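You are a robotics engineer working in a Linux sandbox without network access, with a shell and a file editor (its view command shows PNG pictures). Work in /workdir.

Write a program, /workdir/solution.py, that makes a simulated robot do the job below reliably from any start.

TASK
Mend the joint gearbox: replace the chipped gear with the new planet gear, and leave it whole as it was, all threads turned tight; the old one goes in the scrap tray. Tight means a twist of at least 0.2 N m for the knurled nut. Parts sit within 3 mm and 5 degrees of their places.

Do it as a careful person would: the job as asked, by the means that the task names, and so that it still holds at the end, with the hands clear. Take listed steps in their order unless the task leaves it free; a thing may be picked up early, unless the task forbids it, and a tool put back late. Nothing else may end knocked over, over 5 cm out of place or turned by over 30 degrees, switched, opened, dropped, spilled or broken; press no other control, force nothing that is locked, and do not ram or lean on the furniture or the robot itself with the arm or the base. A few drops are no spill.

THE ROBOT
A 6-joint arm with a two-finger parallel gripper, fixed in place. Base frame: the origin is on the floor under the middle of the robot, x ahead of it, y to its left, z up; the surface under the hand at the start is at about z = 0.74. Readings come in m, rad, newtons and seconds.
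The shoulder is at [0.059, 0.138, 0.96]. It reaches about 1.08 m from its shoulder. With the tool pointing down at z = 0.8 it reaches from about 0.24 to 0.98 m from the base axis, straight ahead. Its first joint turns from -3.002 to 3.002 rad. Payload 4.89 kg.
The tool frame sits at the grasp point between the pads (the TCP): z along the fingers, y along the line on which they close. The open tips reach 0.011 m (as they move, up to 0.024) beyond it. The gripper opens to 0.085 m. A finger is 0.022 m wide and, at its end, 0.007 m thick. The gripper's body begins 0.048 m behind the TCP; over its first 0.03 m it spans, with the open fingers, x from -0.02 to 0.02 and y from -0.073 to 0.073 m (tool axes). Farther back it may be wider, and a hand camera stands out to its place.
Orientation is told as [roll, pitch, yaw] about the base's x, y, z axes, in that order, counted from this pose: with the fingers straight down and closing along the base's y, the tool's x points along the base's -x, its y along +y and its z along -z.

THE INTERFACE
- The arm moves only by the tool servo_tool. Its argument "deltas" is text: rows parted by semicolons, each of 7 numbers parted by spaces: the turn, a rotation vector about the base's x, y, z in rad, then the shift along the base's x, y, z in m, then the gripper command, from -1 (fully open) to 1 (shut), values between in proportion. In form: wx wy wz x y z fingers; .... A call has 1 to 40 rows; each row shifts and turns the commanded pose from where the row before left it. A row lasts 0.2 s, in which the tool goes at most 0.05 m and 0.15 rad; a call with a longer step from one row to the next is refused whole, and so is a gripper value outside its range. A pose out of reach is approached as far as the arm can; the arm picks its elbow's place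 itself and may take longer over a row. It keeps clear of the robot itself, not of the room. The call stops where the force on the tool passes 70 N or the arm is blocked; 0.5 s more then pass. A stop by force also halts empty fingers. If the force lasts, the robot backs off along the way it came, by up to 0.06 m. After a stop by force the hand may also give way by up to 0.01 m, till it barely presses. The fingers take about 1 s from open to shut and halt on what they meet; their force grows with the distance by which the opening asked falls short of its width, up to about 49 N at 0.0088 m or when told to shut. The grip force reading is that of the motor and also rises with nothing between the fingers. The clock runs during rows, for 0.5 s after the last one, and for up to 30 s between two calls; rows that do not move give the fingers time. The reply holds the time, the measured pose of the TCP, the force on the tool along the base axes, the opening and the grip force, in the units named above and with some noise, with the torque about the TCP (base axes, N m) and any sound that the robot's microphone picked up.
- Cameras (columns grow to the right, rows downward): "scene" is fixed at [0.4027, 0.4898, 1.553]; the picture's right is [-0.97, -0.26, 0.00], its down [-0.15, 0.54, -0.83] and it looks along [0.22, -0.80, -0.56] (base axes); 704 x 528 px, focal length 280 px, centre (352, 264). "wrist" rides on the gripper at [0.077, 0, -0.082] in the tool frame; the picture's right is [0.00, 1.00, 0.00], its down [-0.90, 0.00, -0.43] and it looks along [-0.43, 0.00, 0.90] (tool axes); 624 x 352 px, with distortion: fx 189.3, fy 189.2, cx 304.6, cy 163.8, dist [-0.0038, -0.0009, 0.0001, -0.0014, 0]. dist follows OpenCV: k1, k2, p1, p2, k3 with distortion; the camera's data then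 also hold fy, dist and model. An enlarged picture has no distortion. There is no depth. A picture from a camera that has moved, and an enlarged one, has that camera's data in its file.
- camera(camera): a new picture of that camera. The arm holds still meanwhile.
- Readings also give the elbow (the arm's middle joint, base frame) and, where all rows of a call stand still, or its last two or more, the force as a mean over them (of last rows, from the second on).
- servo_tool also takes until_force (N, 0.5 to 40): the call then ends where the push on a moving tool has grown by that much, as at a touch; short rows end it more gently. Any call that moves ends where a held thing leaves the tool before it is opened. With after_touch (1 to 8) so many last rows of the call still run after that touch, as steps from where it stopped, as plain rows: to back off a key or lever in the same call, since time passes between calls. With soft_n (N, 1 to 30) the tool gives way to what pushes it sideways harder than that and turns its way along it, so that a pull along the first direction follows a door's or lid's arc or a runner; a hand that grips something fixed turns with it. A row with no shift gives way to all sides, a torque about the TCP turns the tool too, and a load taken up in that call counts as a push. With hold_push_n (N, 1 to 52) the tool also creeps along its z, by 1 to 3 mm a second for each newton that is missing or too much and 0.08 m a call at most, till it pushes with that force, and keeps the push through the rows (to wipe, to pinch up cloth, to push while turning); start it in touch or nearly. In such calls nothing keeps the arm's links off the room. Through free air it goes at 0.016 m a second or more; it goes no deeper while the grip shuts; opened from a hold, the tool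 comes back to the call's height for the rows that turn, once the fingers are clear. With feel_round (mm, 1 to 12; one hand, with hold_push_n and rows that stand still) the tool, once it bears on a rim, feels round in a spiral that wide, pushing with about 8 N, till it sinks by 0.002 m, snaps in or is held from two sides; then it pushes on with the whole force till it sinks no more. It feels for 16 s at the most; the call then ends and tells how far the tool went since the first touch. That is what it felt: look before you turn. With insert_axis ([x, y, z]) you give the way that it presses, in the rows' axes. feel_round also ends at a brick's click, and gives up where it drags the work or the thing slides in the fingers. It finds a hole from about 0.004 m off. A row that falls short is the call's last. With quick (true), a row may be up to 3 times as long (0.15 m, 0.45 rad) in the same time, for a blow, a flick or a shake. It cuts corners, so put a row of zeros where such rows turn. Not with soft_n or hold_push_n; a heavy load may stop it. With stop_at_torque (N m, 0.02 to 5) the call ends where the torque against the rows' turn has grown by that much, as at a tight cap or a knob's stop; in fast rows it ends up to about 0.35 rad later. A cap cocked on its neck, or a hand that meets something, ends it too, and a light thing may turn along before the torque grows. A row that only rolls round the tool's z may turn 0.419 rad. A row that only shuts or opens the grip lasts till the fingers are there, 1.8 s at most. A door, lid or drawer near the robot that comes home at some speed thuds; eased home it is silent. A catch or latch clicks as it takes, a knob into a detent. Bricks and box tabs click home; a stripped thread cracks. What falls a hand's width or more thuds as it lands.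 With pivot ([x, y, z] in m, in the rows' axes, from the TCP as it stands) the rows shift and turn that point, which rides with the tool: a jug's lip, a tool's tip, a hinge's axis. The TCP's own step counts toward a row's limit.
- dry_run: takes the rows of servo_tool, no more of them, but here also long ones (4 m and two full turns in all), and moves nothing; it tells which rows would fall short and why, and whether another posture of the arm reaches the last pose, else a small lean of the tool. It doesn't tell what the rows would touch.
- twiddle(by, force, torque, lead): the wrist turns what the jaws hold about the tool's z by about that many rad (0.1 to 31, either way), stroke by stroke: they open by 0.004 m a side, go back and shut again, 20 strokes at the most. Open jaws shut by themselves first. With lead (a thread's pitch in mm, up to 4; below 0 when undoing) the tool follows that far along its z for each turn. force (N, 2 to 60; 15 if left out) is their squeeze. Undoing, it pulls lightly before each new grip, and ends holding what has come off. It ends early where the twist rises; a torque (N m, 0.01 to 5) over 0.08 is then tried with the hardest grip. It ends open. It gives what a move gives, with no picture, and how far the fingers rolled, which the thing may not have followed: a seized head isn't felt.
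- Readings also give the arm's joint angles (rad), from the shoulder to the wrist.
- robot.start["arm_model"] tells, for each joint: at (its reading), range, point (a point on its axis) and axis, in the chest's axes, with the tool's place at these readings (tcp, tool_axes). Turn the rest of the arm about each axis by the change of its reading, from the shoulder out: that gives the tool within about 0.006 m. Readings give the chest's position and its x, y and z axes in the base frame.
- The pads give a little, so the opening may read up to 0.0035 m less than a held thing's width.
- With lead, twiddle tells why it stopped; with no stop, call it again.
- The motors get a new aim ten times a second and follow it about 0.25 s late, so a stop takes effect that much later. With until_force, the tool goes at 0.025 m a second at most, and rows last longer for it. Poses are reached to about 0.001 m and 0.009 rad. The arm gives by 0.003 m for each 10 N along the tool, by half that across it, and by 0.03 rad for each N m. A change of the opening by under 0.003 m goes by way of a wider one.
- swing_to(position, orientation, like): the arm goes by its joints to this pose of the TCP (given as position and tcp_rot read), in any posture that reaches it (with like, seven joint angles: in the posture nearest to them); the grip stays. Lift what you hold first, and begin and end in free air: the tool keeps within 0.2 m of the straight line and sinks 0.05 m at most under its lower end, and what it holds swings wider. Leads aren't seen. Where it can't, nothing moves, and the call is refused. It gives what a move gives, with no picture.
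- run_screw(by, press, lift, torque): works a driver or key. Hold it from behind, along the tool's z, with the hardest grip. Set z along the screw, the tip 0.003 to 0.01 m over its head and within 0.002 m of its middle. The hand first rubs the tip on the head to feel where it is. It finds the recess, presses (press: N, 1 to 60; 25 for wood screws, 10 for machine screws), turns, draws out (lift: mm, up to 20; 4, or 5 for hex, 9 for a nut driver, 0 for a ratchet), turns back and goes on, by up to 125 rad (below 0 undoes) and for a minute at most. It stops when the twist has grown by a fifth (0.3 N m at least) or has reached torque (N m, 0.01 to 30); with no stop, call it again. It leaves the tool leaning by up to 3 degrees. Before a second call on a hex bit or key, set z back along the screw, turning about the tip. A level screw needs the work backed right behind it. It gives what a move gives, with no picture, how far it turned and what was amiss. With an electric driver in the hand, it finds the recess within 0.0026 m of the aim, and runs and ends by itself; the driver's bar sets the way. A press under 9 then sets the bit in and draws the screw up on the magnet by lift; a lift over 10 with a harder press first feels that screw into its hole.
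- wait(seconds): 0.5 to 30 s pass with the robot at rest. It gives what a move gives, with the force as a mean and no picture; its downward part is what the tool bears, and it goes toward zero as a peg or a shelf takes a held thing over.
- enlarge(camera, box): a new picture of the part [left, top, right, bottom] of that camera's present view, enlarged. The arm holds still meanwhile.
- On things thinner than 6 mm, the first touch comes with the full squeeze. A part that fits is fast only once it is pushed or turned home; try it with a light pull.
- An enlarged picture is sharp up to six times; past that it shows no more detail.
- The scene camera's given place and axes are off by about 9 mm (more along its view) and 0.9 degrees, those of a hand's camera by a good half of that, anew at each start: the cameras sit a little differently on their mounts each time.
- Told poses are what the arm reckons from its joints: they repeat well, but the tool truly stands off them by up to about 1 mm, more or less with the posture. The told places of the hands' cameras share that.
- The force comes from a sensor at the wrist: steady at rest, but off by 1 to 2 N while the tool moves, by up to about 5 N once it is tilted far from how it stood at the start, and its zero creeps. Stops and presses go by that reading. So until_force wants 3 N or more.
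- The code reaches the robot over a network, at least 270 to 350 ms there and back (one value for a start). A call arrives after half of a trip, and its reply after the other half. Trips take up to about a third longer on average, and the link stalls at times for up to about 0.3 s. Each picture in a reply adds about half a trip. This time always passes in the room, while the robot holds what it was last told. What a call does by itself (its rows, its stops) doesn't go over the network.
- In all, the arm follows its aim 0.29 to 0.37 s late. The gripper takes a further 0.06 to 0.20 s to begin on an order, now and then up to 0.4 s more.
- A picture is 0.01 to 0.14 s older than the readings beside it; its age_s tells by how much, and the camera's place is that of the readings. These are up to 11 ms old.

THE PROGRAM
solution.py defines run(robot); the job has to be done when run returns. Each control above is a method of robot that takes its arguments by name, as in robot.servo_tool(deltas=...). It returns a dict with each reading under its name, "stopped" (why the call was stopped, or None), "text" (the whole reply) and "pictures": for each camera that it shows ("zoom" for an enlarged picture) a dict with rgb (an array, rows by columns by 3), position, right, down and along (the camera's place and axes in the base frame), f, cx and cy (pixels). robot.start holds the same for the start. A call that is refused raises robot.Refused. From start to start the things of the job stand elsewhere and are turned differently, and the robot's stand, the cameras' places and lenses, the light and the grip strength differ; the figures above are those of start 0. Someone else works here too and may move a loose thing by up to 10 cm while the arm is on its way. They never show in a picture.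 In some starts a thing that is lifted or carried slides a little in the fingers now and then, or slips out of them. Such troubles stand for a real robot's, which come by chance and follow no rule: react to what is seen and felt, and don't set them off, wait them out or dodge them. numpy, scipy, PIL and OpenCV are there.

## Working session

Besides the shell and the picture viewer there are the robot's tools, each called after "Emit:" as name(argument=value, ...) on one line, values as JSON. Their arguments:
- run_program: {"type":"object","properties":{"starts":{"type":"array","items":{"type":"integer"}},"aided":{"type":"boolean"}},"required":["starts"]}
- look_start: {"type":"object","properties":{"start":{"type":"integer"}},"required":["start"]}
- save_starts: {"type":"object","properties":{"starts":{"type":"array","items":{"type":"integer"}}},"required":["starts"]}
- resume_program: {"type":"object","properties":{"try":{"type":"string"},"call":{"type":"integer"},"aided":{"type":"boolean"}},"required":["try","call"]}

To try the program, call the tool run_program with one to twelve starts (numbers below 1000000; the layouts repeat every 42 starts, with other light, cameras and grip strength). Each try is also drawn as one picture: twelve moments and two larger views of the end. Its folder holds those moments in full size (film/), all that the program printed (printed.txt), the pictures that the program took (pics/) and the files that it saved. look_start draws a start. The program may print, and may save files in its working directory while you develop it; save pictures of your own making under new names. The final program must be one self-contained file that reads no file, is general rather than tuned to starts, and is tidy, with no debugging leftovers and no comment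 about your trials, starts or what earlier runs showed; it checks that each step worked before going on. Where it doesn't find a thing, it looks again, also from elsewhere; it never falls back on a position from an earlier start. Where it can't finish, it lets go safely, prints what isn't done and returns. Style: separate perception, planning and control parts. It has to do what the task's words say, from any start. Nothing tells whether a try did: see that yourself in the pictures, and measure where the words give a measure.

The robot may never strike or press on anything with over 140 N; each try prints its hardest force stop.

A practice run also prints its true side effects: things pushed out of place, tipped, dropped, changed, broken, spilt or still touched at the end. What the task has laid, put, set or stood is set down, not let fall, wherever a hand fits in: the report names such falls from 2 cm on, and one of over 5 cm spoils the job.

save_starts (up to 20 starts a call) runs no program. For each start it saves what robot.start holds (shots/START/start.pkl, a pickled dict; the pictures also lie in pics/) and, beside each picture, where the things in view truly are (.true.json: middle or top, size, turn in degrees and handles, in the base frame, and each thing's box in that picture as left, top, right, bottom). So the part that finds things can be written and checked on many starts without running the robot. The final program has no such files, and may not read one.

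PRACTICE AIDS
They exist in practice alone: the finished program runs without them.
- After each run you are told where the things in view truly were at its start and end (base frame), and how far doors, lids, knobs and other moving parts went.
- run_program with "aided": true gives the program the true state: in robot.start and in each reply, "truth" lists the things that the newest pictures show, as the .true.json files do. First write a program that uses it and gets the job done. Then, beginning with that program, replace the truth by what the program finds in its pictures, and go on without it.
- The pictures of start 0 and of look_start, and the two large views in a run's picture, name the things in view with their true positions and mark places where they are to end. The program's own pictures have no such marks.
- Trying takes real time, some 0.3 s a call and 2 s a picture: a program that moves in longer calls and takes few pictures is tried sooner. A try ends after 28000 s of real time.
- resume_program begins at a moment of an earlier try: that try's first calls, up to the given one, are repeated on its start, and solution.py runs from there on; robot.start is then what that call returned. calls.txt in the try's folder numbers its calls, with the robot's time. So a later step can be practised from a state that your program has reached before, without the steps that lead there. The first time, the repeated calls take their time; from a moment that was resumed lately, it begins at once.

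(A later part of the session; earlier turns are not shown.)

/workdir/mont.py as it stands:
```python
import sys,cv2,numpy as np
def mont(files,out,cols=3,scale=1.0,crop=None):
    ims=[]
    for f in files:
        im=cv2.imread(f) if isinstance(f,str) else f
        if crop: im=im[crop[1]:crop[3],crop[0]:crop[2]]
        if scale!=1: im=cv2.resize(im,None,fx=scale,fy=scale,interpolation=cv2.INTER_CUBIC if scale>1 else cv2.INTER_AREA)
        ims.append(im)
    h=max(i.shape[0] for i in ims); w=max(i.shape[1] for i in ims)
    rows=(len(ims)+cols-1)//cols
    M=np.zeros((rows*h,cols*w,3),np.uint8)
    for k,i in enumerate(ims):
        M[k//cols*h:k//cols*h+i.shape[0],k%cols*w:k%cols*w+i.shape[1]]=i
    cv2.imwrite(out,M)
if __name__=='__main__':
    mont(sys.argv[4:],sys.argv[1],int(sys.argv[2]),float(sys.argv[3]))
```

View /workdir/v/a.png

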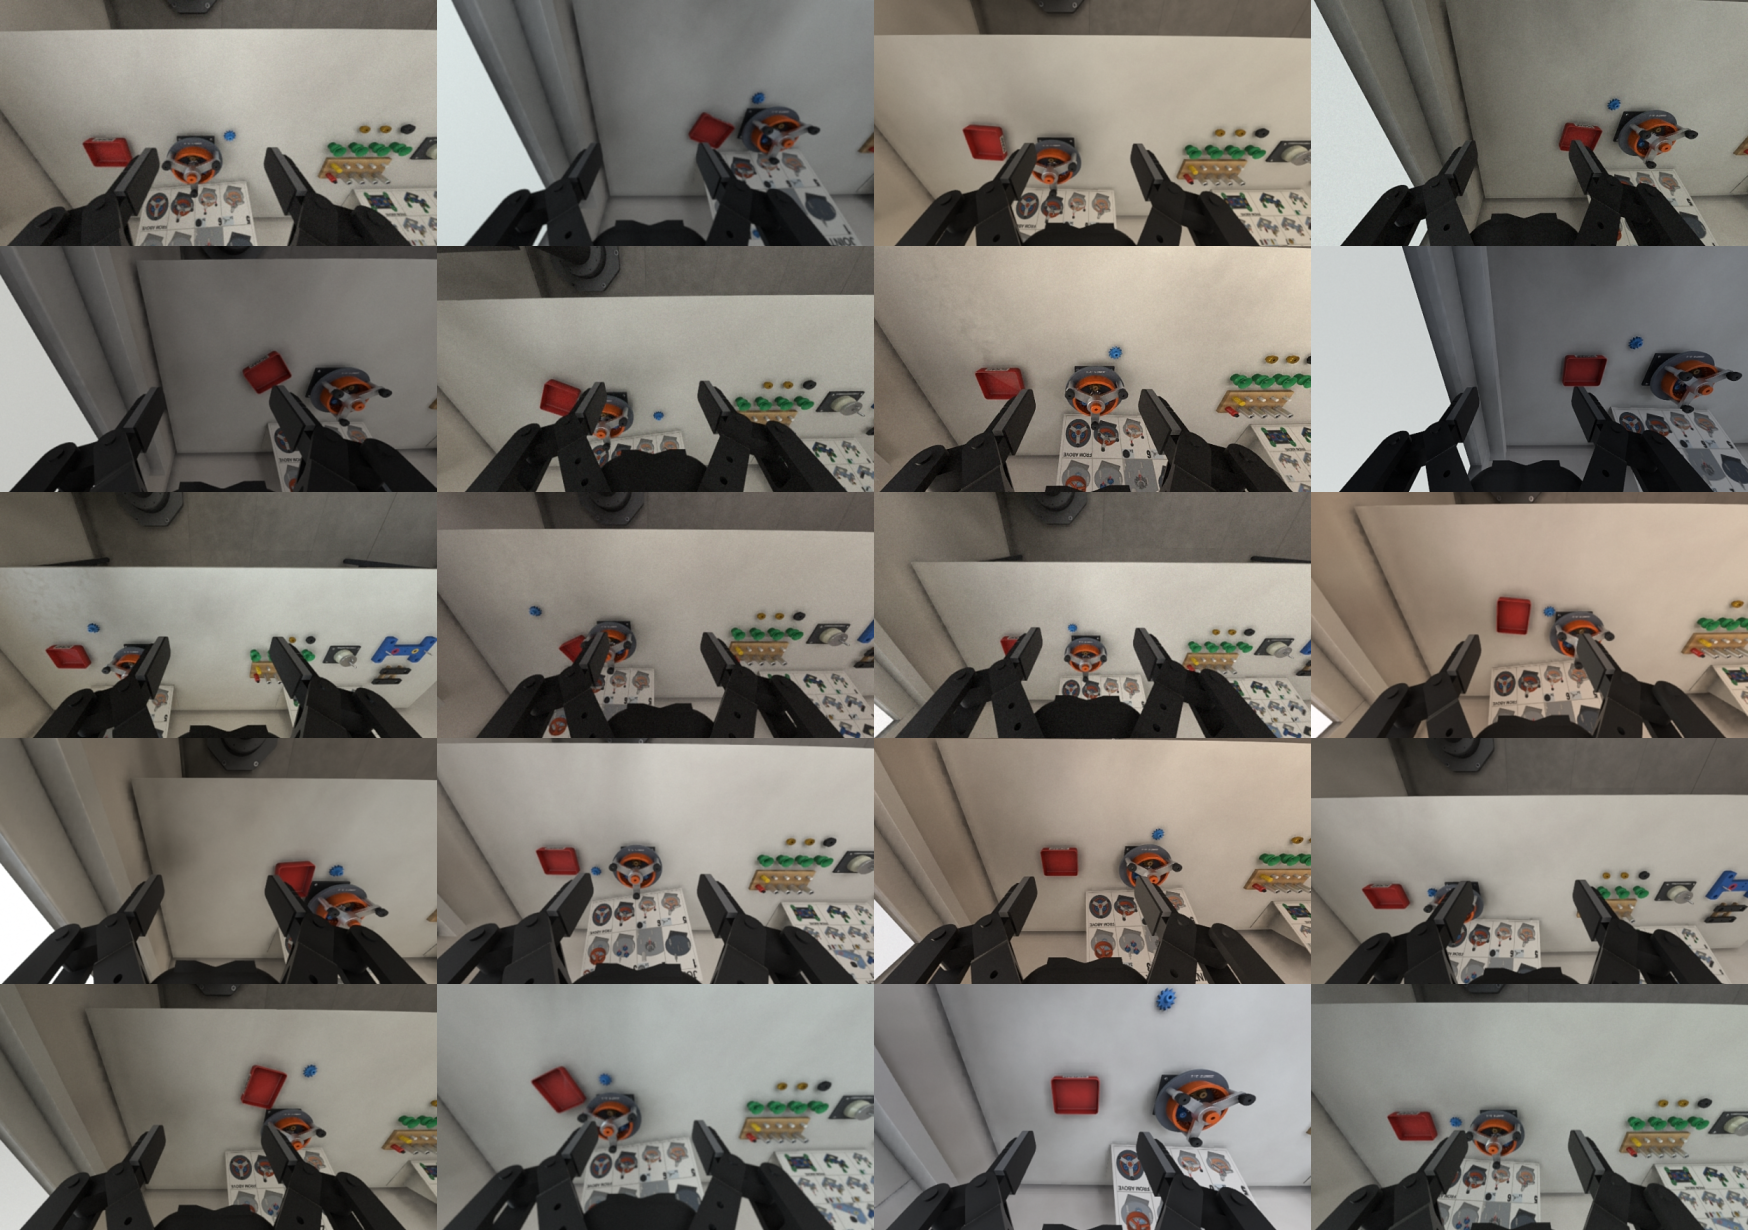

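View /workdir/v/b.png

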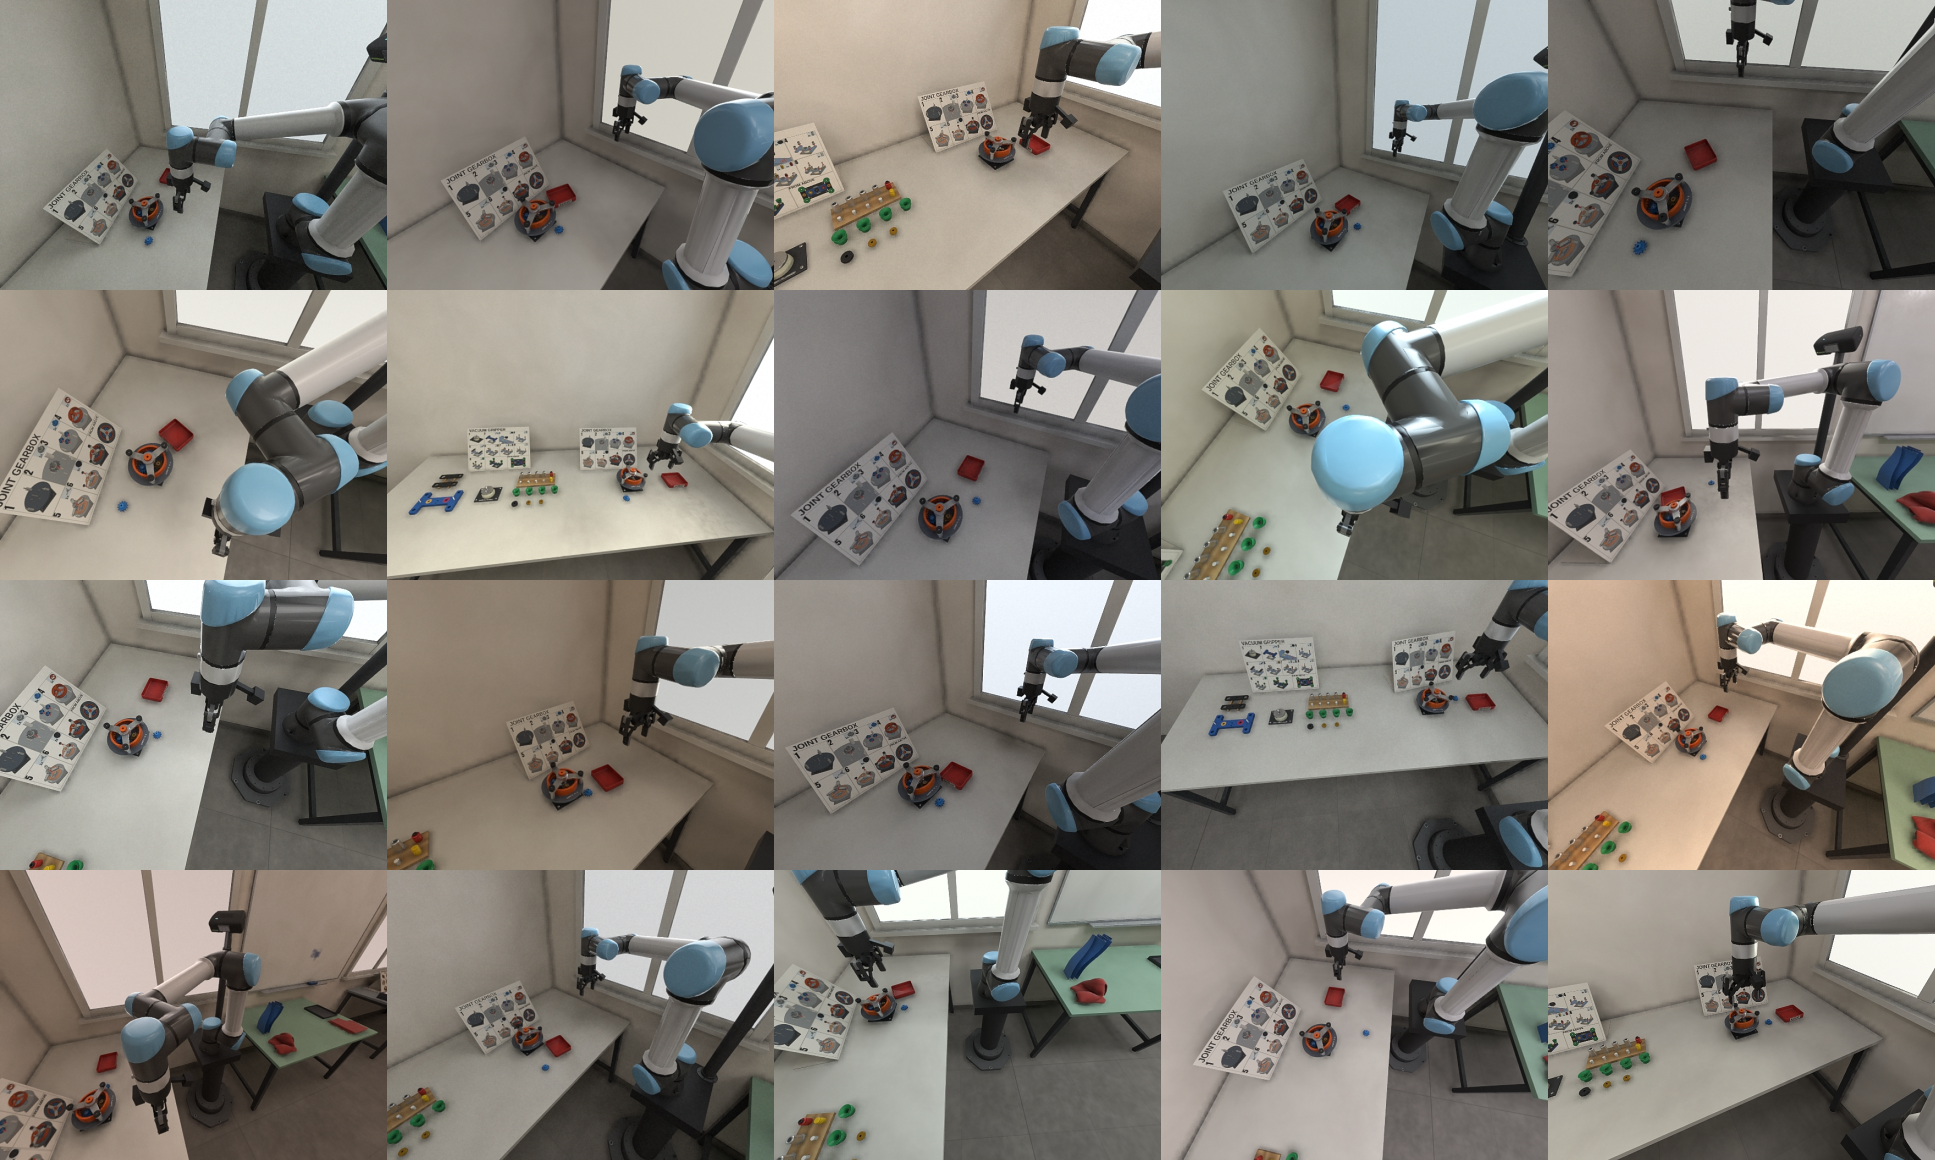

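```bash
cd /workdir; cat > lib0.py <<'E'
import numpy as np, cv2, pickle
from scipy.spatial.transform import Rotation as Rot
R0=np.diag([-1.,1.,-1.])
def rot_of(r): return Rot.from_euler('xyz',r['tcp_rot']).as_matrix()@R0
def down(yaw=0,pitch=0,roll=0): return Rot.from_euler('xyz',[roll,pitch,yaw]).as_matrix()@R0
class Arm:
    def __init__(s,robot):
        s.robot=robot; s.r=robot.start; s.g=-1.0; s.n=0
    @property
    def p(s): return np.array(s.r['position'])
    @property
    def R(s): return rot_of(s.r)
    def rows(s,rows,**k):
        s.r=s.robot.servo_tool(deltas='; '.join(' '.join('%.6f'%v for v in r) for r in rows),**k)
        s.show()
        return s.r
    def show(s,full=False):
        r=s.r
        if full: print(r['text'])
        else: print('t',r['time'],'p',r['position'],'rot',r['tcp_rot'],'F',r['contact_force'],'T',r['torque'],'o',r['opening'],r['grasp_force'],r['stopped'],list(r.get('pictures',{})))
    def move(s,p,R=None,step=0.04,astep=0.14,g=None,hold=0,**k):
        if g is not None: s.g=g
        d=np.array(p)-s.p
        w=np.zeros(3) if R is None else Rot.from_matrix(R@s.R.T).as_rotvec()
        n=int(max(1,np.ceil(np.linalg.norm(d)/step),np.ceil(np.linalg.norm(w)/astep)))
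        rows=[[*(w/n),*(d/n),s.g]]*n+[[0]*6+[s.g]]*hold
        while rows:
            s.rows(rows[:40],**k); rows=rows[40:]
            if s.r['stopped']: break
        return s.r
    def grip(s,width):
        s.g=float(np.clip(1-2*width/0.085,-1,1))
        return s.rows([[0]*6+[s.g]])
def project(pic,P):
    d=np.asarray(P,float)-pic['position']
    z=d@pic['along']
    return np.stack([pic['cx']+pic['f']*(d@pic['right'])/z,pic['cy']+pic['f']*(d@pic['down'])/z],-1)
def zoom_at(robot,pic,P,half,cam='wrist'):
    u,v=project(pic,P)
    return robot.enlarge(camera=cam,box=[int(u-half),int(v-half),int(u+half),int(v+half)])
E
cat > solution.py <<'E'
import sys; sys.path.insert(0,'/workdir')
E
cat lib0.py > solution.py; cat >> solution.py <<'E'
def run(robot):
    a=Arm(robot)
    T=robot.start['truth']; print(T)
    C=np.array([t for t in T if t['name']=='ring gear'][0]['centre'])
    a.move([C[0]-0.08,C[1],1.02],down(0,-0.6)); a.show(True)
    r=robot.camera(camera='wrist'); print(r['text'])
    pic=r['pictures']['wrist']
    r=robot.enlarge(camera='wrist',box=[180,100,430,300]); print(r['text']); print({k:(v if k!='rgb' else v.shape) for k,v in r['pictures']['zoom'].items()})
    a.move([C[0]+0.02,C[1],1.0],down(0,-0.6)); 
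    r=robot.camera(camera='wrist')
    r=robot.enlarge(camera='wrist',box=[180,60,430,260])
    a.move([C[0]-0.03,C[1],0.92],down(0,0))
    r=robot.camera(camera='wrist'); pic=r['pictures']['wrist']
    zoom_at(robot,pic,C,90)
    a.move([C[0]+0.03,C[1],0.92],down(0,0))
    r=robot.camera(camera='wrist'); pic=r['pictures']['wrist']
    zoom_at(robot,pic,C,100)
    zoom_at(robot,pic,C+[-0.036,0,-0.01],35)
    a.move([C[0]-0.14,C[1],0.9],down(0,0))
    a.move([C[0]-0.12,C[1],0.84],down(0,-0.6))
    r=robot.camera(camera='wrist'); pic=r['pictures']['wrist']
    zoom_at(robot,pic,C,90)
    G=np.array([t for t in T if t['name']=='planet gear' and t['centre'][2]<0.77][0]['centre'])
    a.move([C[0]-0.14,C[1],0.9],down(0,0))
    a.move(G+[0,0,0.12],down(0,0))
    a.move(G+[0,0,0.04],down(0,0))
    r=robot.camera(camera='wrist'); pic=r['pictures']['wrist']
    zoom_at(robot,pic,G,40)
    a.move(G+[0,0,0.15],down(0,0))
E
```

```text
(no output)
```

Emit:
run_program(starts=[18], aided=true)

```text
start 18: the program ran to its end; ended at 26 s after 23 calls; force stops 0; side effects: none; picture: runs/003_start18/film.png
truly, at the start (base frame, m): sun gear middle [0.64, 0.277, 0.809], turned -90.0 degrees; planet gear middle [0.404, 0.18, 0.751], turned 98.0 degrees; planet gear middle [0.658, 0.246, 0.809], turned -75.0 degrees; planet gear middle [0.658, 0.309, 0.809], turned -75.0 degrees; ring gear middle [0.64, 0.277, 0.831], turned -90.0 degrees; bearing cover middle [0.657, 0.277, 0.843], turned -90.0 degrees; knurled nut middle [0.719, 0.277, 0.848], turned -90.0 degrees; knurled nut middle [0.6, 0.346, 0.848], turned -90.0 degrees; knurled nut middle [0.6, 0.209, 0.848], turned -90.0 degrees; chipped gear middle [0.604, 0.276, 0.809], turned -75.0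 degrees; scrap top [0.635, -0.028, 0.744], turned -90.0 degrees; scrap tray middle [0.635, -0.028, 0.755], turned -90.0 degrees
truly, at the end (base frame, m): sun gear middle [0.64, 0.277, 0.809], turned -90.0 degrees; planet gear middle [0.404, 0.18, 0.751], turned 98.0 degrees; planet gear middle [0.658, 0.246, 0.809], turned -75.0 degrees; planet gear middle [0.658, 0.309, 0.809], turned -75.0 degrees; ring gear middle [0.64, 0.277, 0.831], turned -90.0 degrees; bearing cover middle [0.657, 0.277, 0.843], turned -90.0 degrees; knurled nut middle [0.719, 0.277, 0.848], turned -90.0 degrees; knurled nut middle [0.6, 0.346, 0.848], turned -90.0 degrees; knurled nut middle [0.6, 0.209, 0.848], turned -90.0 degrees; chipped gear middle [0.604, 0.276, 0.809], turned -75.0 degrees; scrap top [0.635, -0.028, 0.744], turned -90.0 degrees; scrap tray middle [0.635, -0.028, 0.755], turned -90.0 degrees
 [0.84, 0.856]}, {'name': 'knurled nut', 'centre': [0.6, 0.209, 0.848], 'size': [0.026, 0.026, 0.016], 'yaw': -90.0, 'tilt': 0, 'foot_top_z': [0.84, 0.856]}, {'name': 'chipped gear', 'centre': [0.604, 0.276, 0.809], 'size': [0.039, 0.041, 0.023], 'yaw': -75.0, 'tilt': 0, 'foot_top_z': [0.798, 0.821]}, {'name': 'scrap', 'top': [0.635, -0.028, 0.744], 'size': [0.124, 0.104], 'yaw': -90.0}, {'name': 'scrap tray', 'centre': [0.635, -0.028, 0.755], 'size': [0.13, 0.11, 0.03], 'yaw': -90.0, 'tilt': 0, 'foot_top_z': [0.74, 0.77]}]
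t 2.5 p [0.5594, 0.2776, 1.0202] rot [-0.002, -0.6, -0.003] F [0.5, 1.4, -0.7] T [-0.2, 0.07, -0.08] o 0.0852 0.1 None []
time: 2.5
position: [0.5594, 0.2776, 1.0202]
tcp_rot: [-0.002, -0.6, -0.003]
contact_force: [0.5, 1.4, -0.7]
torque: [-0.2, 0.07, -0.08]
opening: 0.0852
grasp_force: 0.1
joint angles: [0.358, 0.065, 0.0, 2.096, 2.731, 1.773, 0.302]
elbow: [0.083, 0.016, 1.384]
joints allow a turn about the tool's z of: [2.618, -3.316]
chest position: [-0.0, -0.0001, 0.9599]
chest axes: [[1.0, 0.0001, 0.0], [-0.0001, 1.0, 0.0], [0.0, 0.0, 1.0]]
taken
1.74 times; it has an f, cx and cy of its own
{'position': array([0.4504, 0.2778, 1.0438]), 'right': array([ 3.3e-03,  1.0e+00, -9.0e-04]), 'down': array([ 0.5009, -0.0009,  0.8655]), 'along': array([ 0.8655, -0.0033, -0.5009]), 'f': 329.4, 'cx': 310.3, 'cy': 111.5, 'age_s': 0.099, 'rgb': (350, 624, 3)}
t 5.1 p [0.6598, 0.2766, 1.0002] rot [-0.002, -0.599, 0.005] F [-0.3, 1.0, -0.8] T [-0.17, -0.03, -0.06] o 0.0852 0.0 None []
t 8.2 p [0.6093, 0.2774, 0.9212] rot [0.003, -0.004, 0.002] F [-0.3, 0.7, -0.5] T [-0.08, -0.04, 0.0] o 0.0852 0.1 None []
t 10.6 p [0.6707, 0.277, 0.9194] rot [0.004, 0.005, -0.005] F [-0.5, -0.8, 0.0] T [0.09, -0.07, 0.0] o 0.0852 0.0 None []
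t 14.2 p [0.5, 0.277, 0.8992] rot [-0.003, -0.005, 0.004] F [0.7, -0.2, 0.5] T [0.05, 0.1, 0.01] o 0.0852 0.0 None []
t 16.2 p [0.52, 0.277, 0.841] rot [-0.002, -0.595, -0.002] F [-0.2, 1.5, -0.3] T [-0.21, 0.02, -0.08] o 0.0852 0.0 None []
t 19.3 p [0.5001, 0.2772, 0.8997] rot [0.006, -0.002, -0.004] F [-0.3, -0.1, -0.4] T [0.01, -0.06, -0.01] o 0.0852 0.1 None []
t 21.0 p [0.4039, 0.1801, 0.8707] rot [0.0, -0.005, 0.005] F [-0.1, -0.7, -0.4] T [0.08, -0.02, 0.0] o 0.0852 0.1 None []
t 22.4 p [0.4042, 0.1793, 0.7913] rot [-0.005, 0.009, -0.003] F [0.2, -0.2, 0.0] T [0.02, 0.01, 0.02] o 0.0852 0.2 None []
t 25.4 p [0.4033, 0.1803, 0.9009] rot [-0.002, -0.004, 0.002] F [0.4, -0.3, 0.1] T [0.06, 0.04, 0.0] o 0.0852 0.0 None []
```

```bash
cd /workdir; ls runs/003_start18 runs/003_start18/pics; cat runs/003_start18/calls.txt; python3 mont.py v/a.png 3 1 runs/003_start18/pics/*.png
```

```text
runs/003_start18:
calls.txt
film
film.png
pics
printed.txt
solution.py

runs/003_start18/pics:
000_scene.json
000_scene.png
000_wrist.json
000_wrist.png
002_wrist.json
002_wrist.png
003_zoom.json
003_zoom.png
006_wrist.json
006_wrist.png
007_zoom.json
007_zoom.png
009_wrist.json
009_wrist.png
010_zoom.json
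010_zoom.png
013_wrist.json
013_wrist.png
014_zoom.json
014_zoom.png
015_zoom.json
015_zoom.png
019_wrist.json
019_wrist.png
020_zoom.json
020_zoom.png
025_wrist.json
025_wrist.png
026_zoom.json
026_zoom.png
1 2.5 s servo_tool
2 2.8 s camera
3 3.4 s enlarge
4 5.1 s servo_tool
5 5.5 s camera
6 6.0 s enlarge
7 8.2 s servo_tool
8 8.5 s camera
9 9.1 s enlarge
10 10.6 s servo_tool
11 10.9 s camera
12 11.6 s enlarge
13 12.1 s enlarge
14 14.2 s servo_tool
15 16.2 s servo_tool
16 16.6 s camera
17 17.1 s enlarge
18 19.3 s servo_tool
19 21.0 s servo_tool
20 22.4 s servo_tool
21 22.8 s camera
22 23.4 s enlarge
23 25.4 s servo_tool
```

View /workdir/v/a.png

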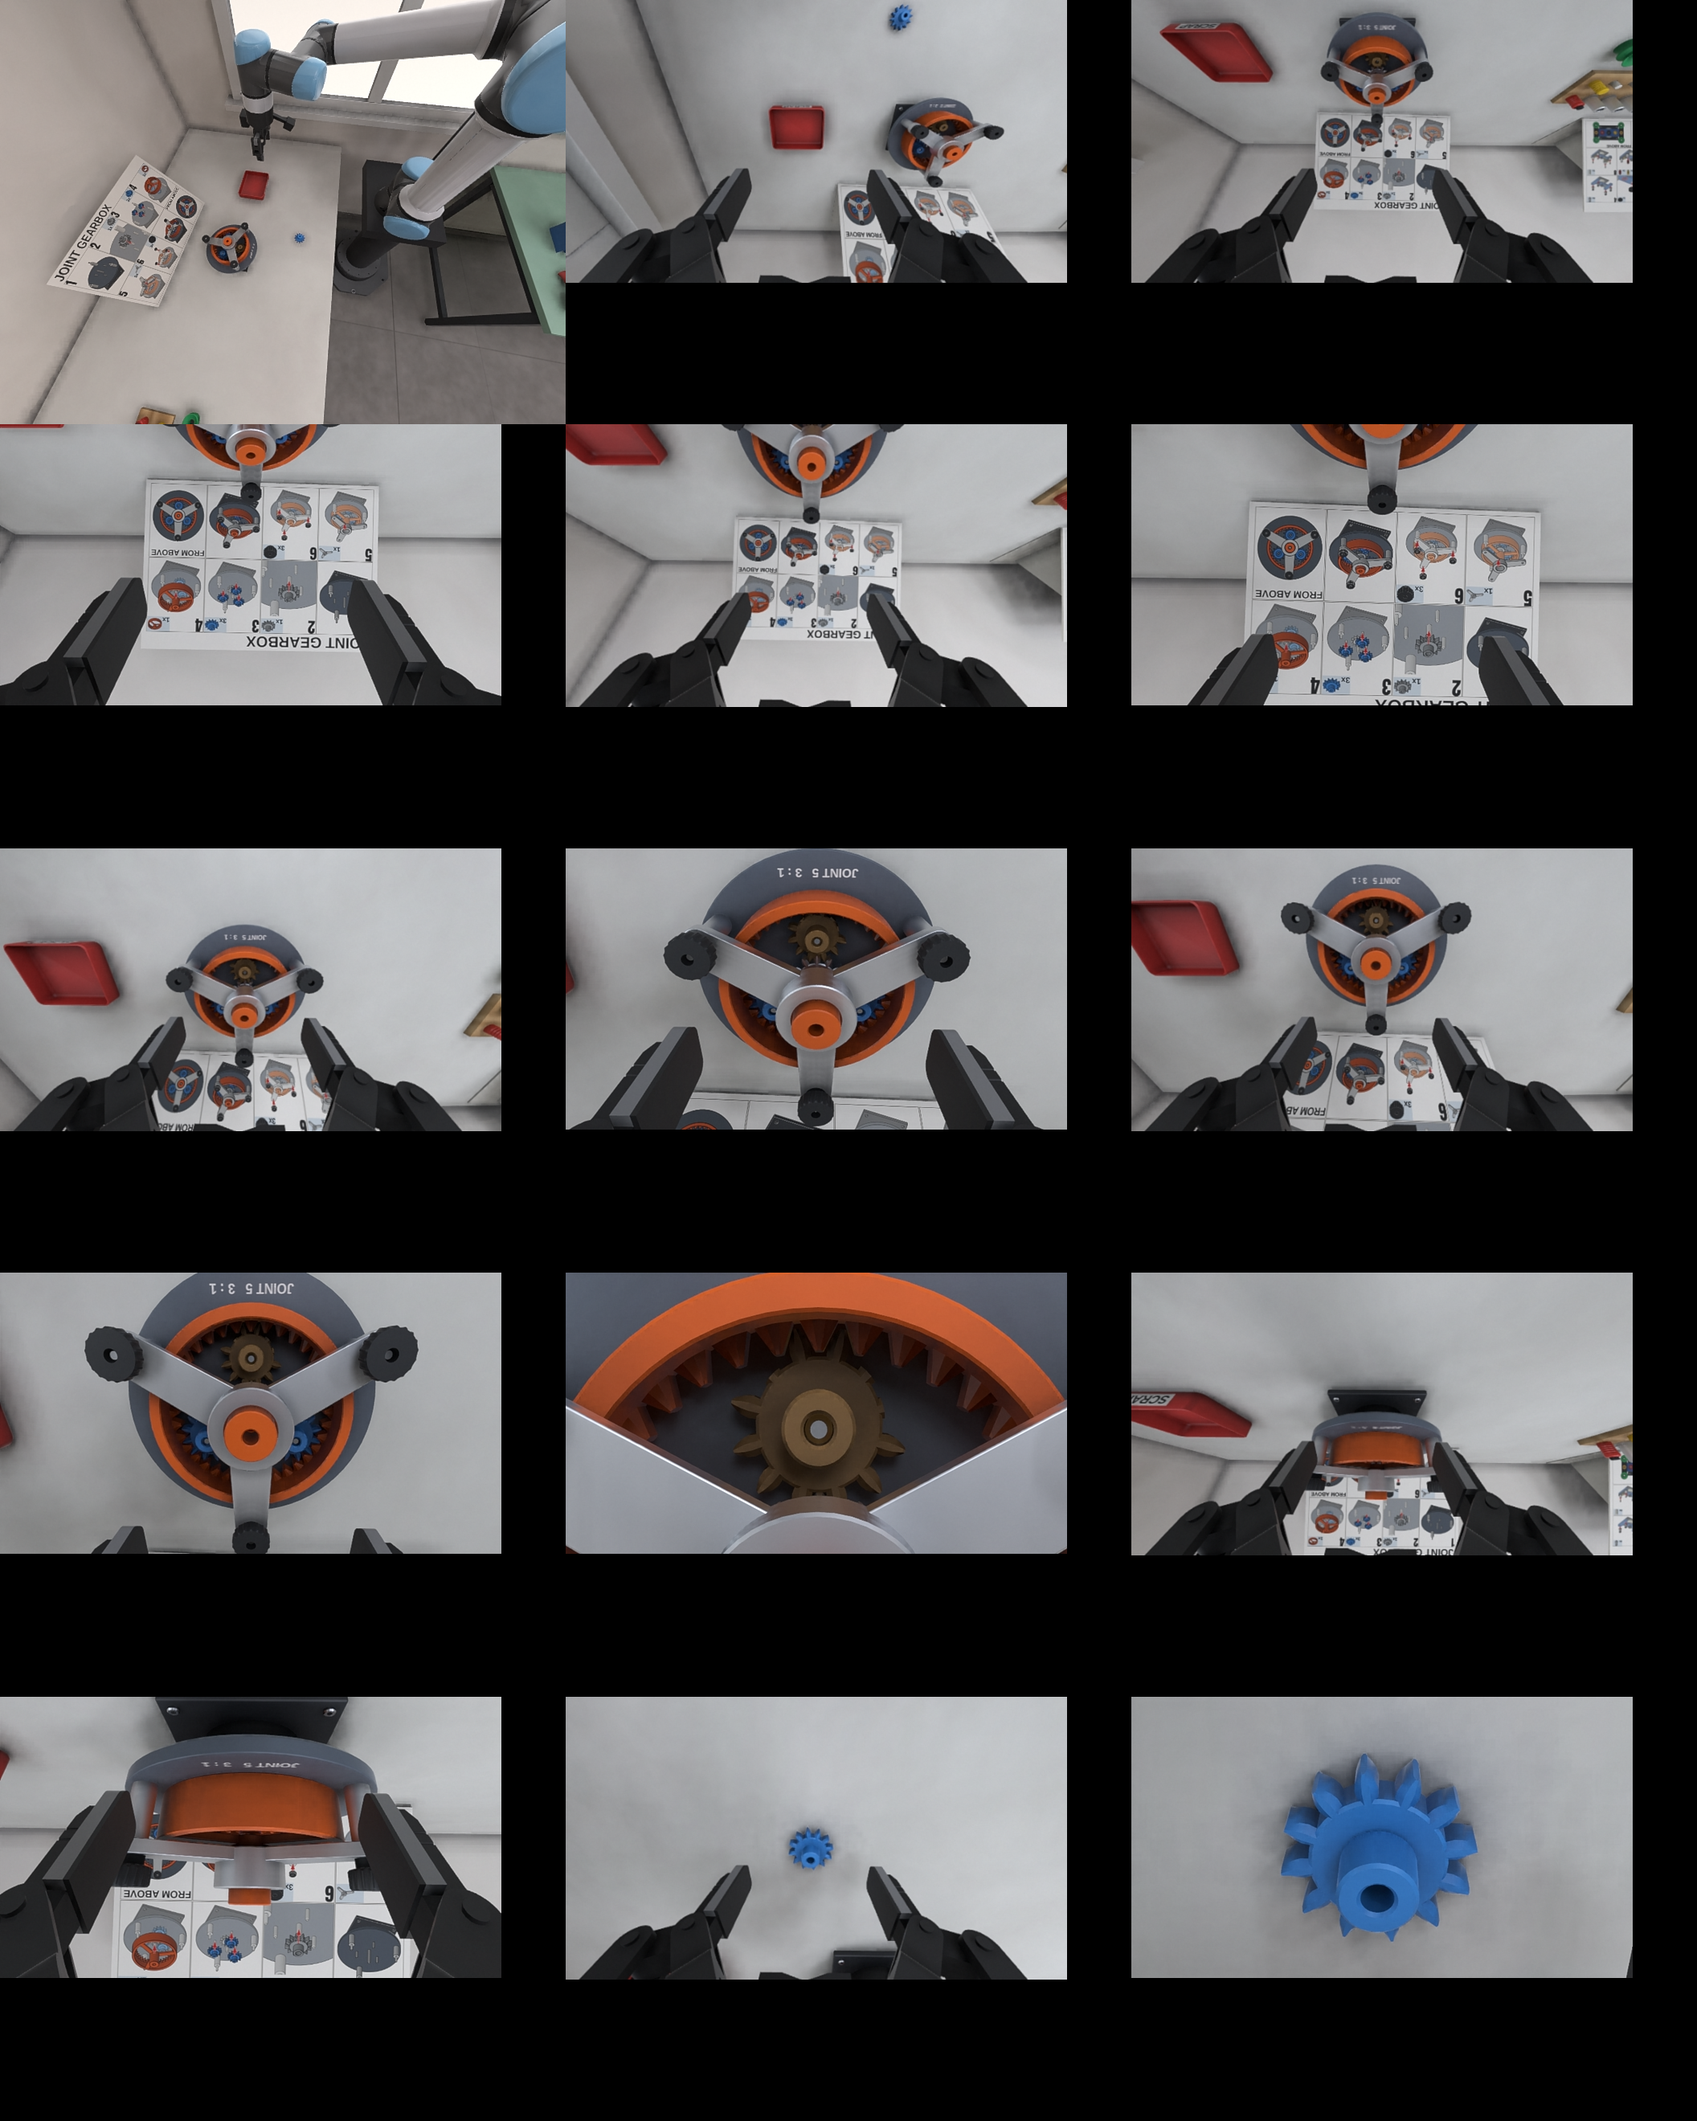

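```bash
cd /workdir; cat lib0.py > solution.py; cat >> solution.py <<'E'
def run(robot):
    a=Arm(robot)
    T=robot.start['truth']
    C=np.array([t for t in T if t['name']=='ring gear'][0]['centre'])
    a.move([C[0]+0.02,C[1],1.0],down(0,-0.4)); 
    r=robot.camera(camera='wrist')
    for y in (135,185):
        for x in (205,305):
            r=robot.enlarge(camera='wrist',box=[x,y,x+108,y+60])
    a.move([C[0]-0.04,C[1],0.95],down(0,0))
    N=[np.array(t['centre']) for t in T if t['name']=='knurled nut']
    N.sort(key=lambda n:n[1])
    n=N[0]
    a.move(n+[0,0,0.04],down(0,0),g=0)
    r=robot.camera(camera='wrist'); pic=r['pictures']['wrist']
    zoom_at(robot,pic,n,30)
    a.move(n+[0,0,0.014],down(0,0))
    r=robot.camera(camera='wrist'); pic=r['pictures']['wrist']
    zoom_at(robot,pic,n,60)
    a.grip(0.034)
    r=robot.camera(camera='wrist'); pic=r['pictures']['wrist']
    zoom_at(robot,pic,n,60)
    a.show(True)
    a.move([C[0]-0.04,C[1],0.95],down(0,0))
    # finger tip depth against the table
    a.move([C[0]-0.2,C[1]+0.05,0.95],down(0,0))
    for w in (0.085,0.04,0.026,0.015,0.0):
        a.move([C[0]-0.2,C[1]+0.05,0.775],down(0,0))
        a.grip(w)
        a.move([C[0]-0.2,C[1]+0.05,0.745],down(0,0),step=0.001,until_force=3)
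        a.show(True)
    a.move([C[0]-0.2,C[1]+0.05,0.8],down(0,0))
E
```

```text
(no output)
```

Emit:
run_program(starts=[18], aided=true)

```text
start 18: the program ran to its end; ended at 55 s after 34 calls; force stops 0; side effects: none; picture: runs/004_start18/film.png
truly, at the start (base frame, m): sun gear middle [0.64, 0.277, 0.809], turned -90.0 degrees; planet gear middle [0.404, 0.18, 0.751], turned 98.0 degrees; planet gear middle [0.658, 0.246, 0.809], turned -75.0 degrees; planet gear middle [0.658, 0.309, 0.809], turned -75.0 degrees; ring gear middle [0.64, 0.277, 0.831], turned -90.0 degrees; bearing cover middle [0.657, 0.277, 0.843], turned -90.0 degrees; knurled nut middle [0.719, 0.277, 0.848], turned -90.0 degrees; knurled nut middle [0.6, 0.346, 0.848], turned -90.0 degrees; knurled nut middle [0.6, 0.209, 0.848], turned -90.0 degrees; chipped gear middle [0.604, 0.276, 0.809], turned -75.0 degrees; scrap top [0.635, -0.028, 0.744], turned -90.0 degrees; scrap tray middle [0.635, -0.028, 0.755], turned -90.0 degrees
truly, at the end (base frame, m): sun gear middle [0.64, 0.277, 0.809], turned -90.0 degrees; planet gear middle [0.404, 0.18, 0.751], turned 98.0 degrees; planet gear middle [0.658, 0.246, 0.809], turned -75.0 degrees; planet gear middle [0.658, 0.309, 0.809], turned -75.0 degrees; ring gear middle [0.64, 0.277, 0.831], turned -90.0 degrees; bearing cover middle [0.657, 0.278, 0.843], turned -90.0 degrees; knurled nut middle [0.719, 0.278, 0.848], turned -90.0 degrees; knurled nut middle [0.601, 0.346, 0.848], turned -90.0 degrees; knurled nut middle [0.601, 0.209, 0.848], turned -89.0 degrees; chipped gear middle [0.604, 0.276, 0.809], turned -75.0 degrees; scrap top [0.635, -0.028, 0.744], turned -90.0 degrees;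 scrap tray middle [0.635, -0.028, 0.755], turned -90.0 degrees
est axes: [[1.0, 0.0, 0.0], [0.0, 1.0, 0.0], [0.0, 0.0, 1.0]]
stopped in row 13: the force on the tool changed by as much as was asked; the commanded pose now lies on the row's line, as far along as the tool got
t 42.8 p [0.4399, 0.3267, 0.7753] rot [0.005, 0.0, -0.004] F [-0.8, 0.5, -0.2] T [-0.06, -0.1, 0.0] o 0.0256 0.0 None []
t 44.2 p [0.44, 0.3267, 0.7754] rot [0.004, 0.0, -0.004] F [-0.7, 0.4, -0.4] T [-0.06, -0.1, -0.01] o 0.0144 0.1 None []
t 47.6 p [0.4399, 0.3268, 0.7641] rot [0.004, 0.0, -0.004] F [-0.4, -0.6, 0.1] T [0.09, -0.07, 0.0] o 0.0144 0.0 stopped in row 13: the force on the tool changed by as much as was asked; the commanded pose now lies on the row's line, as far along as the tool got []
time: 47.6
position: [0.4399, 0.3268, 0.7641]
tcp_rot: [0.004, 0.0, -0.004]
contact_force: [-0.4, -0.6, 0.1]
torque: [0.09, -0.07, 0.0]
opening: 0.0144
grasp_force: 0.0
joint angles: [0.438, 0.445, 0.0, 2.162, 2.609, 1.567, 0.442]
elbow: [0.2231, 0.0838, 1.3439]
joints allow a turn about the tool's z of: [2.618, -3.491]
chest position: [-0.0, -0.0001, 0.9599]
chest axes: [[1.0, 0.0, 0.0], [0.0, 1.0, 0.0], [0.0, 0.0, 1.0]]
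stopped in row 13: the force on the tool changed by as much as was asked; the commanded pose now lies on the row's line, as far along as the tool got
t 48.8 p [0.4397, 0.3268, 0.7749] rot [0.005, 0.0, 0.005] F [0.2, 0.0, -0.6] T [0.0, 0.02, -0.02] o 0.0144 0.1 None []
t 50.4 p [0.4396, 0.3269, 0.7748] rot [-0.005, -0.002, 0.005] F [-0.1, 0.0, -1.1] T [0.01, -0.01, -0.02] o 0.0 31.1 None []
t 54.1 p [0.4397, 0.3269, 0.7636] rot [0.004, 0.0, 0.005] F [-0.7, -0.5, -0.9] T [0.05, -0.12, 0.02] o 0.0 31.3 stopped in row 14: the force on the tool changed by as much as was asked; the commanded pose now lies on the row's line, as far along as the tool got []
time: 54.1
position: [0.4397, 0.3269, 0.7636]
tcp_rot: [0.004, 0.0, 0.005]
contact_force: [-0.7, -0.5, -0.9]
torque: [0.05, -0.12, 0.02]
opening: 0.0
grasp_force: 31.3
joint angles: [0.438, 0.447, 0.0, 2.162, 2.609, 1.567, 0.433]
elbow: [0.223, 0.084, 1.3429]
joints allow a turn about the tool's z of: [2.618, -3.491]
chest position: [-0.0, -0.0001, 0.9599]
chest axes: [[1.0, 0.0, 0.0], [0.0, 1.0, 0.0], [0.0, 0.0, 1.0]]
stopped in row 14: the force on the tool changed by as much as was asked; the commanded pose now lies on the row's line, as far along as the tool got
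t 55.2 p [0.4402, 0.327, 0.8011] rot [-0.003, -0.002, -0.003] F [0.4, -1.0, -0.4] T [0.14, 0.05, -0.01] o 0.0 31.5 None []
```

```bash
cd /workdir; ls runs/004_start18/pics/*.png; grep '^t ' runs/004_start18/printed.txt | cut -c1-170; python3 - <<'E'
import glob,cv2
from mont import mont
f=sorted(glob.glob('runs/004_start18/pics/*zoom.png'))
ims=[cv2.imread(x)[::-1,::-1] for x in f[:4]]
mont([ims[3],ims[2],ims[1],ims[0]],'v/a.png',2,1.3)
mont(f[4:],'v/b.png',2)
E
```

```text
runs/004_start18/pics/000_scene.png
runs/004_start18/pics/000_wrist.png
runs/004_start18/pics/002_wrist.png
runs/004_start18/pics/003_zoom.png
runs/004_start18/pics/004_zoom.png
runs/004_start18/pics/005_zoom.png
runs/004_start18/pics/006_zoom.png
runs/004_start18/pics/010_wrist.png
runs/004_start18/pics/011_zoom.png
runs/004_start18/pics/014_wrist.png
runs/004_start18/pics/015_zoom.png
runs/004_start18/pics/017_wrist.png
runs/004_start18/pics/018_zoom.png
t 2.6 p [0.6596, 0.2773, 1.0003] rot [-0.003, -0.398, -0.002] F [0.2, 0.8, -0.3] T [-0.12, 0.05, -0.02] o 0.0852 0.1 None []
t 6.8 p [0.5996, 0.2766, 0.9502] rot [0.002, -0.003, 0.007] F [-0.4, 0.9, 0.2] T [-0.13, -0.06, 0.01] o 0.0852 0.0 None []
t 8.6 p [0.5996, 0.2093, 0.8879] rot [0.003, -0.002, -0.002] F [0.0, 0.5, -0.1] T [-0.06, 0.0, 0.0] o 0.0432 0.1 None []
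t 10.8 p [0.6003, 0.2087, 0.8619] rot [0.0, 0.007, -0.002] F [-0.6, 0.1, 0.8] T [0.0, -0.11, 0.01] o 0.0432 0.0 None []
t 13.4 p [0.6001, 0.209, 0.8628] rot [0.004, 0.005, -0.002] F [-0.1, 1.5, 2.8] T [0.01, -0.06, 0.03] o 0.0344 0.8 None []
t 16.3 p [0.5996, 0.2773, 0.9497] rot [-0.007, 0.002, -0.003] F [0.0, 0.0, 0.2] T [0.01, -0.04, -0.01] o 0.034 0.1 None []
t 18.3 p [0.4408, 0.3271, 0.95] rot [0.002, -0.003, 0.003] F [-0.8, 0.1, 1.3] T [-0.02, -0.12, -0.02] o 0.034 0.0 None []
t 20.3 p [0.4395, 0.3265, 0.7747] rot [0.001, 0.002, 0.004] F [-0.1, 0.3, -0.4] T [-0.04, 0.01, 0.0] o 0.034 0.0 None []
t 22.2 p [0.4394, 0.3265, 0.7746] rot [0.002, 0.0, -0.003] F [-0.4, -0.1, -0.4] T [-0.01, -0.06, 0.01] o 0.0852 0.0 None []
t 28.4 p [0.4399, 0.3268, 0.7505] rot [0.002, 0.0, 0.005] F [-0.3, -0.2, 0.7] T [0.02, -0.02, 0.0] o 0.0852 0.2 stopped in row 26: the force on the tool changed by as muc
t 29.6 p [0.4395, 0.3269, 0.7756] rot [0.001, 0.002, -0.005] F [-0.1, 0.3, -0.8] T [-0.04, -0.04, 0.01] o 0.0852 0.1 None []
t 31.4 p [0.4395, 0.327, 0.7755] rot [0.001, 0.002, -0.005] F [-0.2, 0.0, -0.6] T [0.01, -0.05, 0.0] o 0.0404 0.1 None []
t 35.4 p [0.4396, 0.327, 0.7624] rot [0.001, 0.002, -0.005] F [-0.2, 0.0, 0.6] T [0.0, 0.0, 0.02] o 0.0404 0.1 stopped in row 16: the force on the tool changed by as much
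t 36.6 p [0.4409, 0.3263, 0.7749] rot [-0.004, -0.002, 0.005] F [0.2, -0.5, -0.9] T [0.03, 0.01, -0.01] o 0.0404 0.2 None []
t 38.1 p [0.4408, 0.3267, 0.7751] rot [-0.007, -0.002, 0.005] F [0.1, 0.3, 0.1] T [-0.05, -0.01, -0.01] o 0.0256 0.1 None []
t 41.6 p [0.4406, 0.3267, 0.7638] rot [-0.007, -0.002, 0.005] F [0.2, 0.1, -0.5] T [-0.02, 0.02, 0.0] o 0.0256 0.0 stopped in row 13: the force on the tool changed by as 
t 42.8 p [0.4399, 0.3267, 0.7753] rot [0.005, 0.0, -0.004] F [-0.8, 0.5, -0.2] T [-0.06, -0.1, 0.0] o 0.0256 0.0 None []
t 44.2 p [0.44, 0.3267, 0.7754] rot [0.004, 0.0, -0.004] F [-0.7, 0.4, -0.4] T [-0.06, -0.1, -0.01] o 0.0144 0.1 None []
t 47.6 p [0.4399, 0.3268, 0.7641] rot [0.004, 0.0, -0.004] F [-0.4, -0.6, 0.1] T [0.09, -0.07, 0.0] o 0.0144 0.0 stopped in row 13: the force on the tool changed by as mu
t 48.8 p [0.4397, 0.3268, 0.7749] rot [0.005, 0.0, 0.005] F [0.2, 0.0, -0.6] T [0.0, 0.02, -0.02] o 0.0144 0.1 None []
t 50.4 p [0.4396, 0.3269, 0.7748] rot [-0.005, -0.002, 0.005] F [-0.1, 0.0, -1.1] T [0.01, -0.01, -0.02] o 0.0 31.1 None []
t 54.1 p [0.4397, 0.3269, 0.7636] rot [0.004, 0.0, 0.005] F [-0.7, -0.5, -0.9] T [0.05, -0.12, 0.02] o 0.0 31.3 stopped in row 14: the force on the tool changed by as muc
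t 55.2 p [0.4402, 0.327, 0.8011] rot [-0.003, -0.002, -0.003] F [0.4, -1.0, -0.4] T [0.14, 0.05, -0.01] o 0.0 31.5 None []
```

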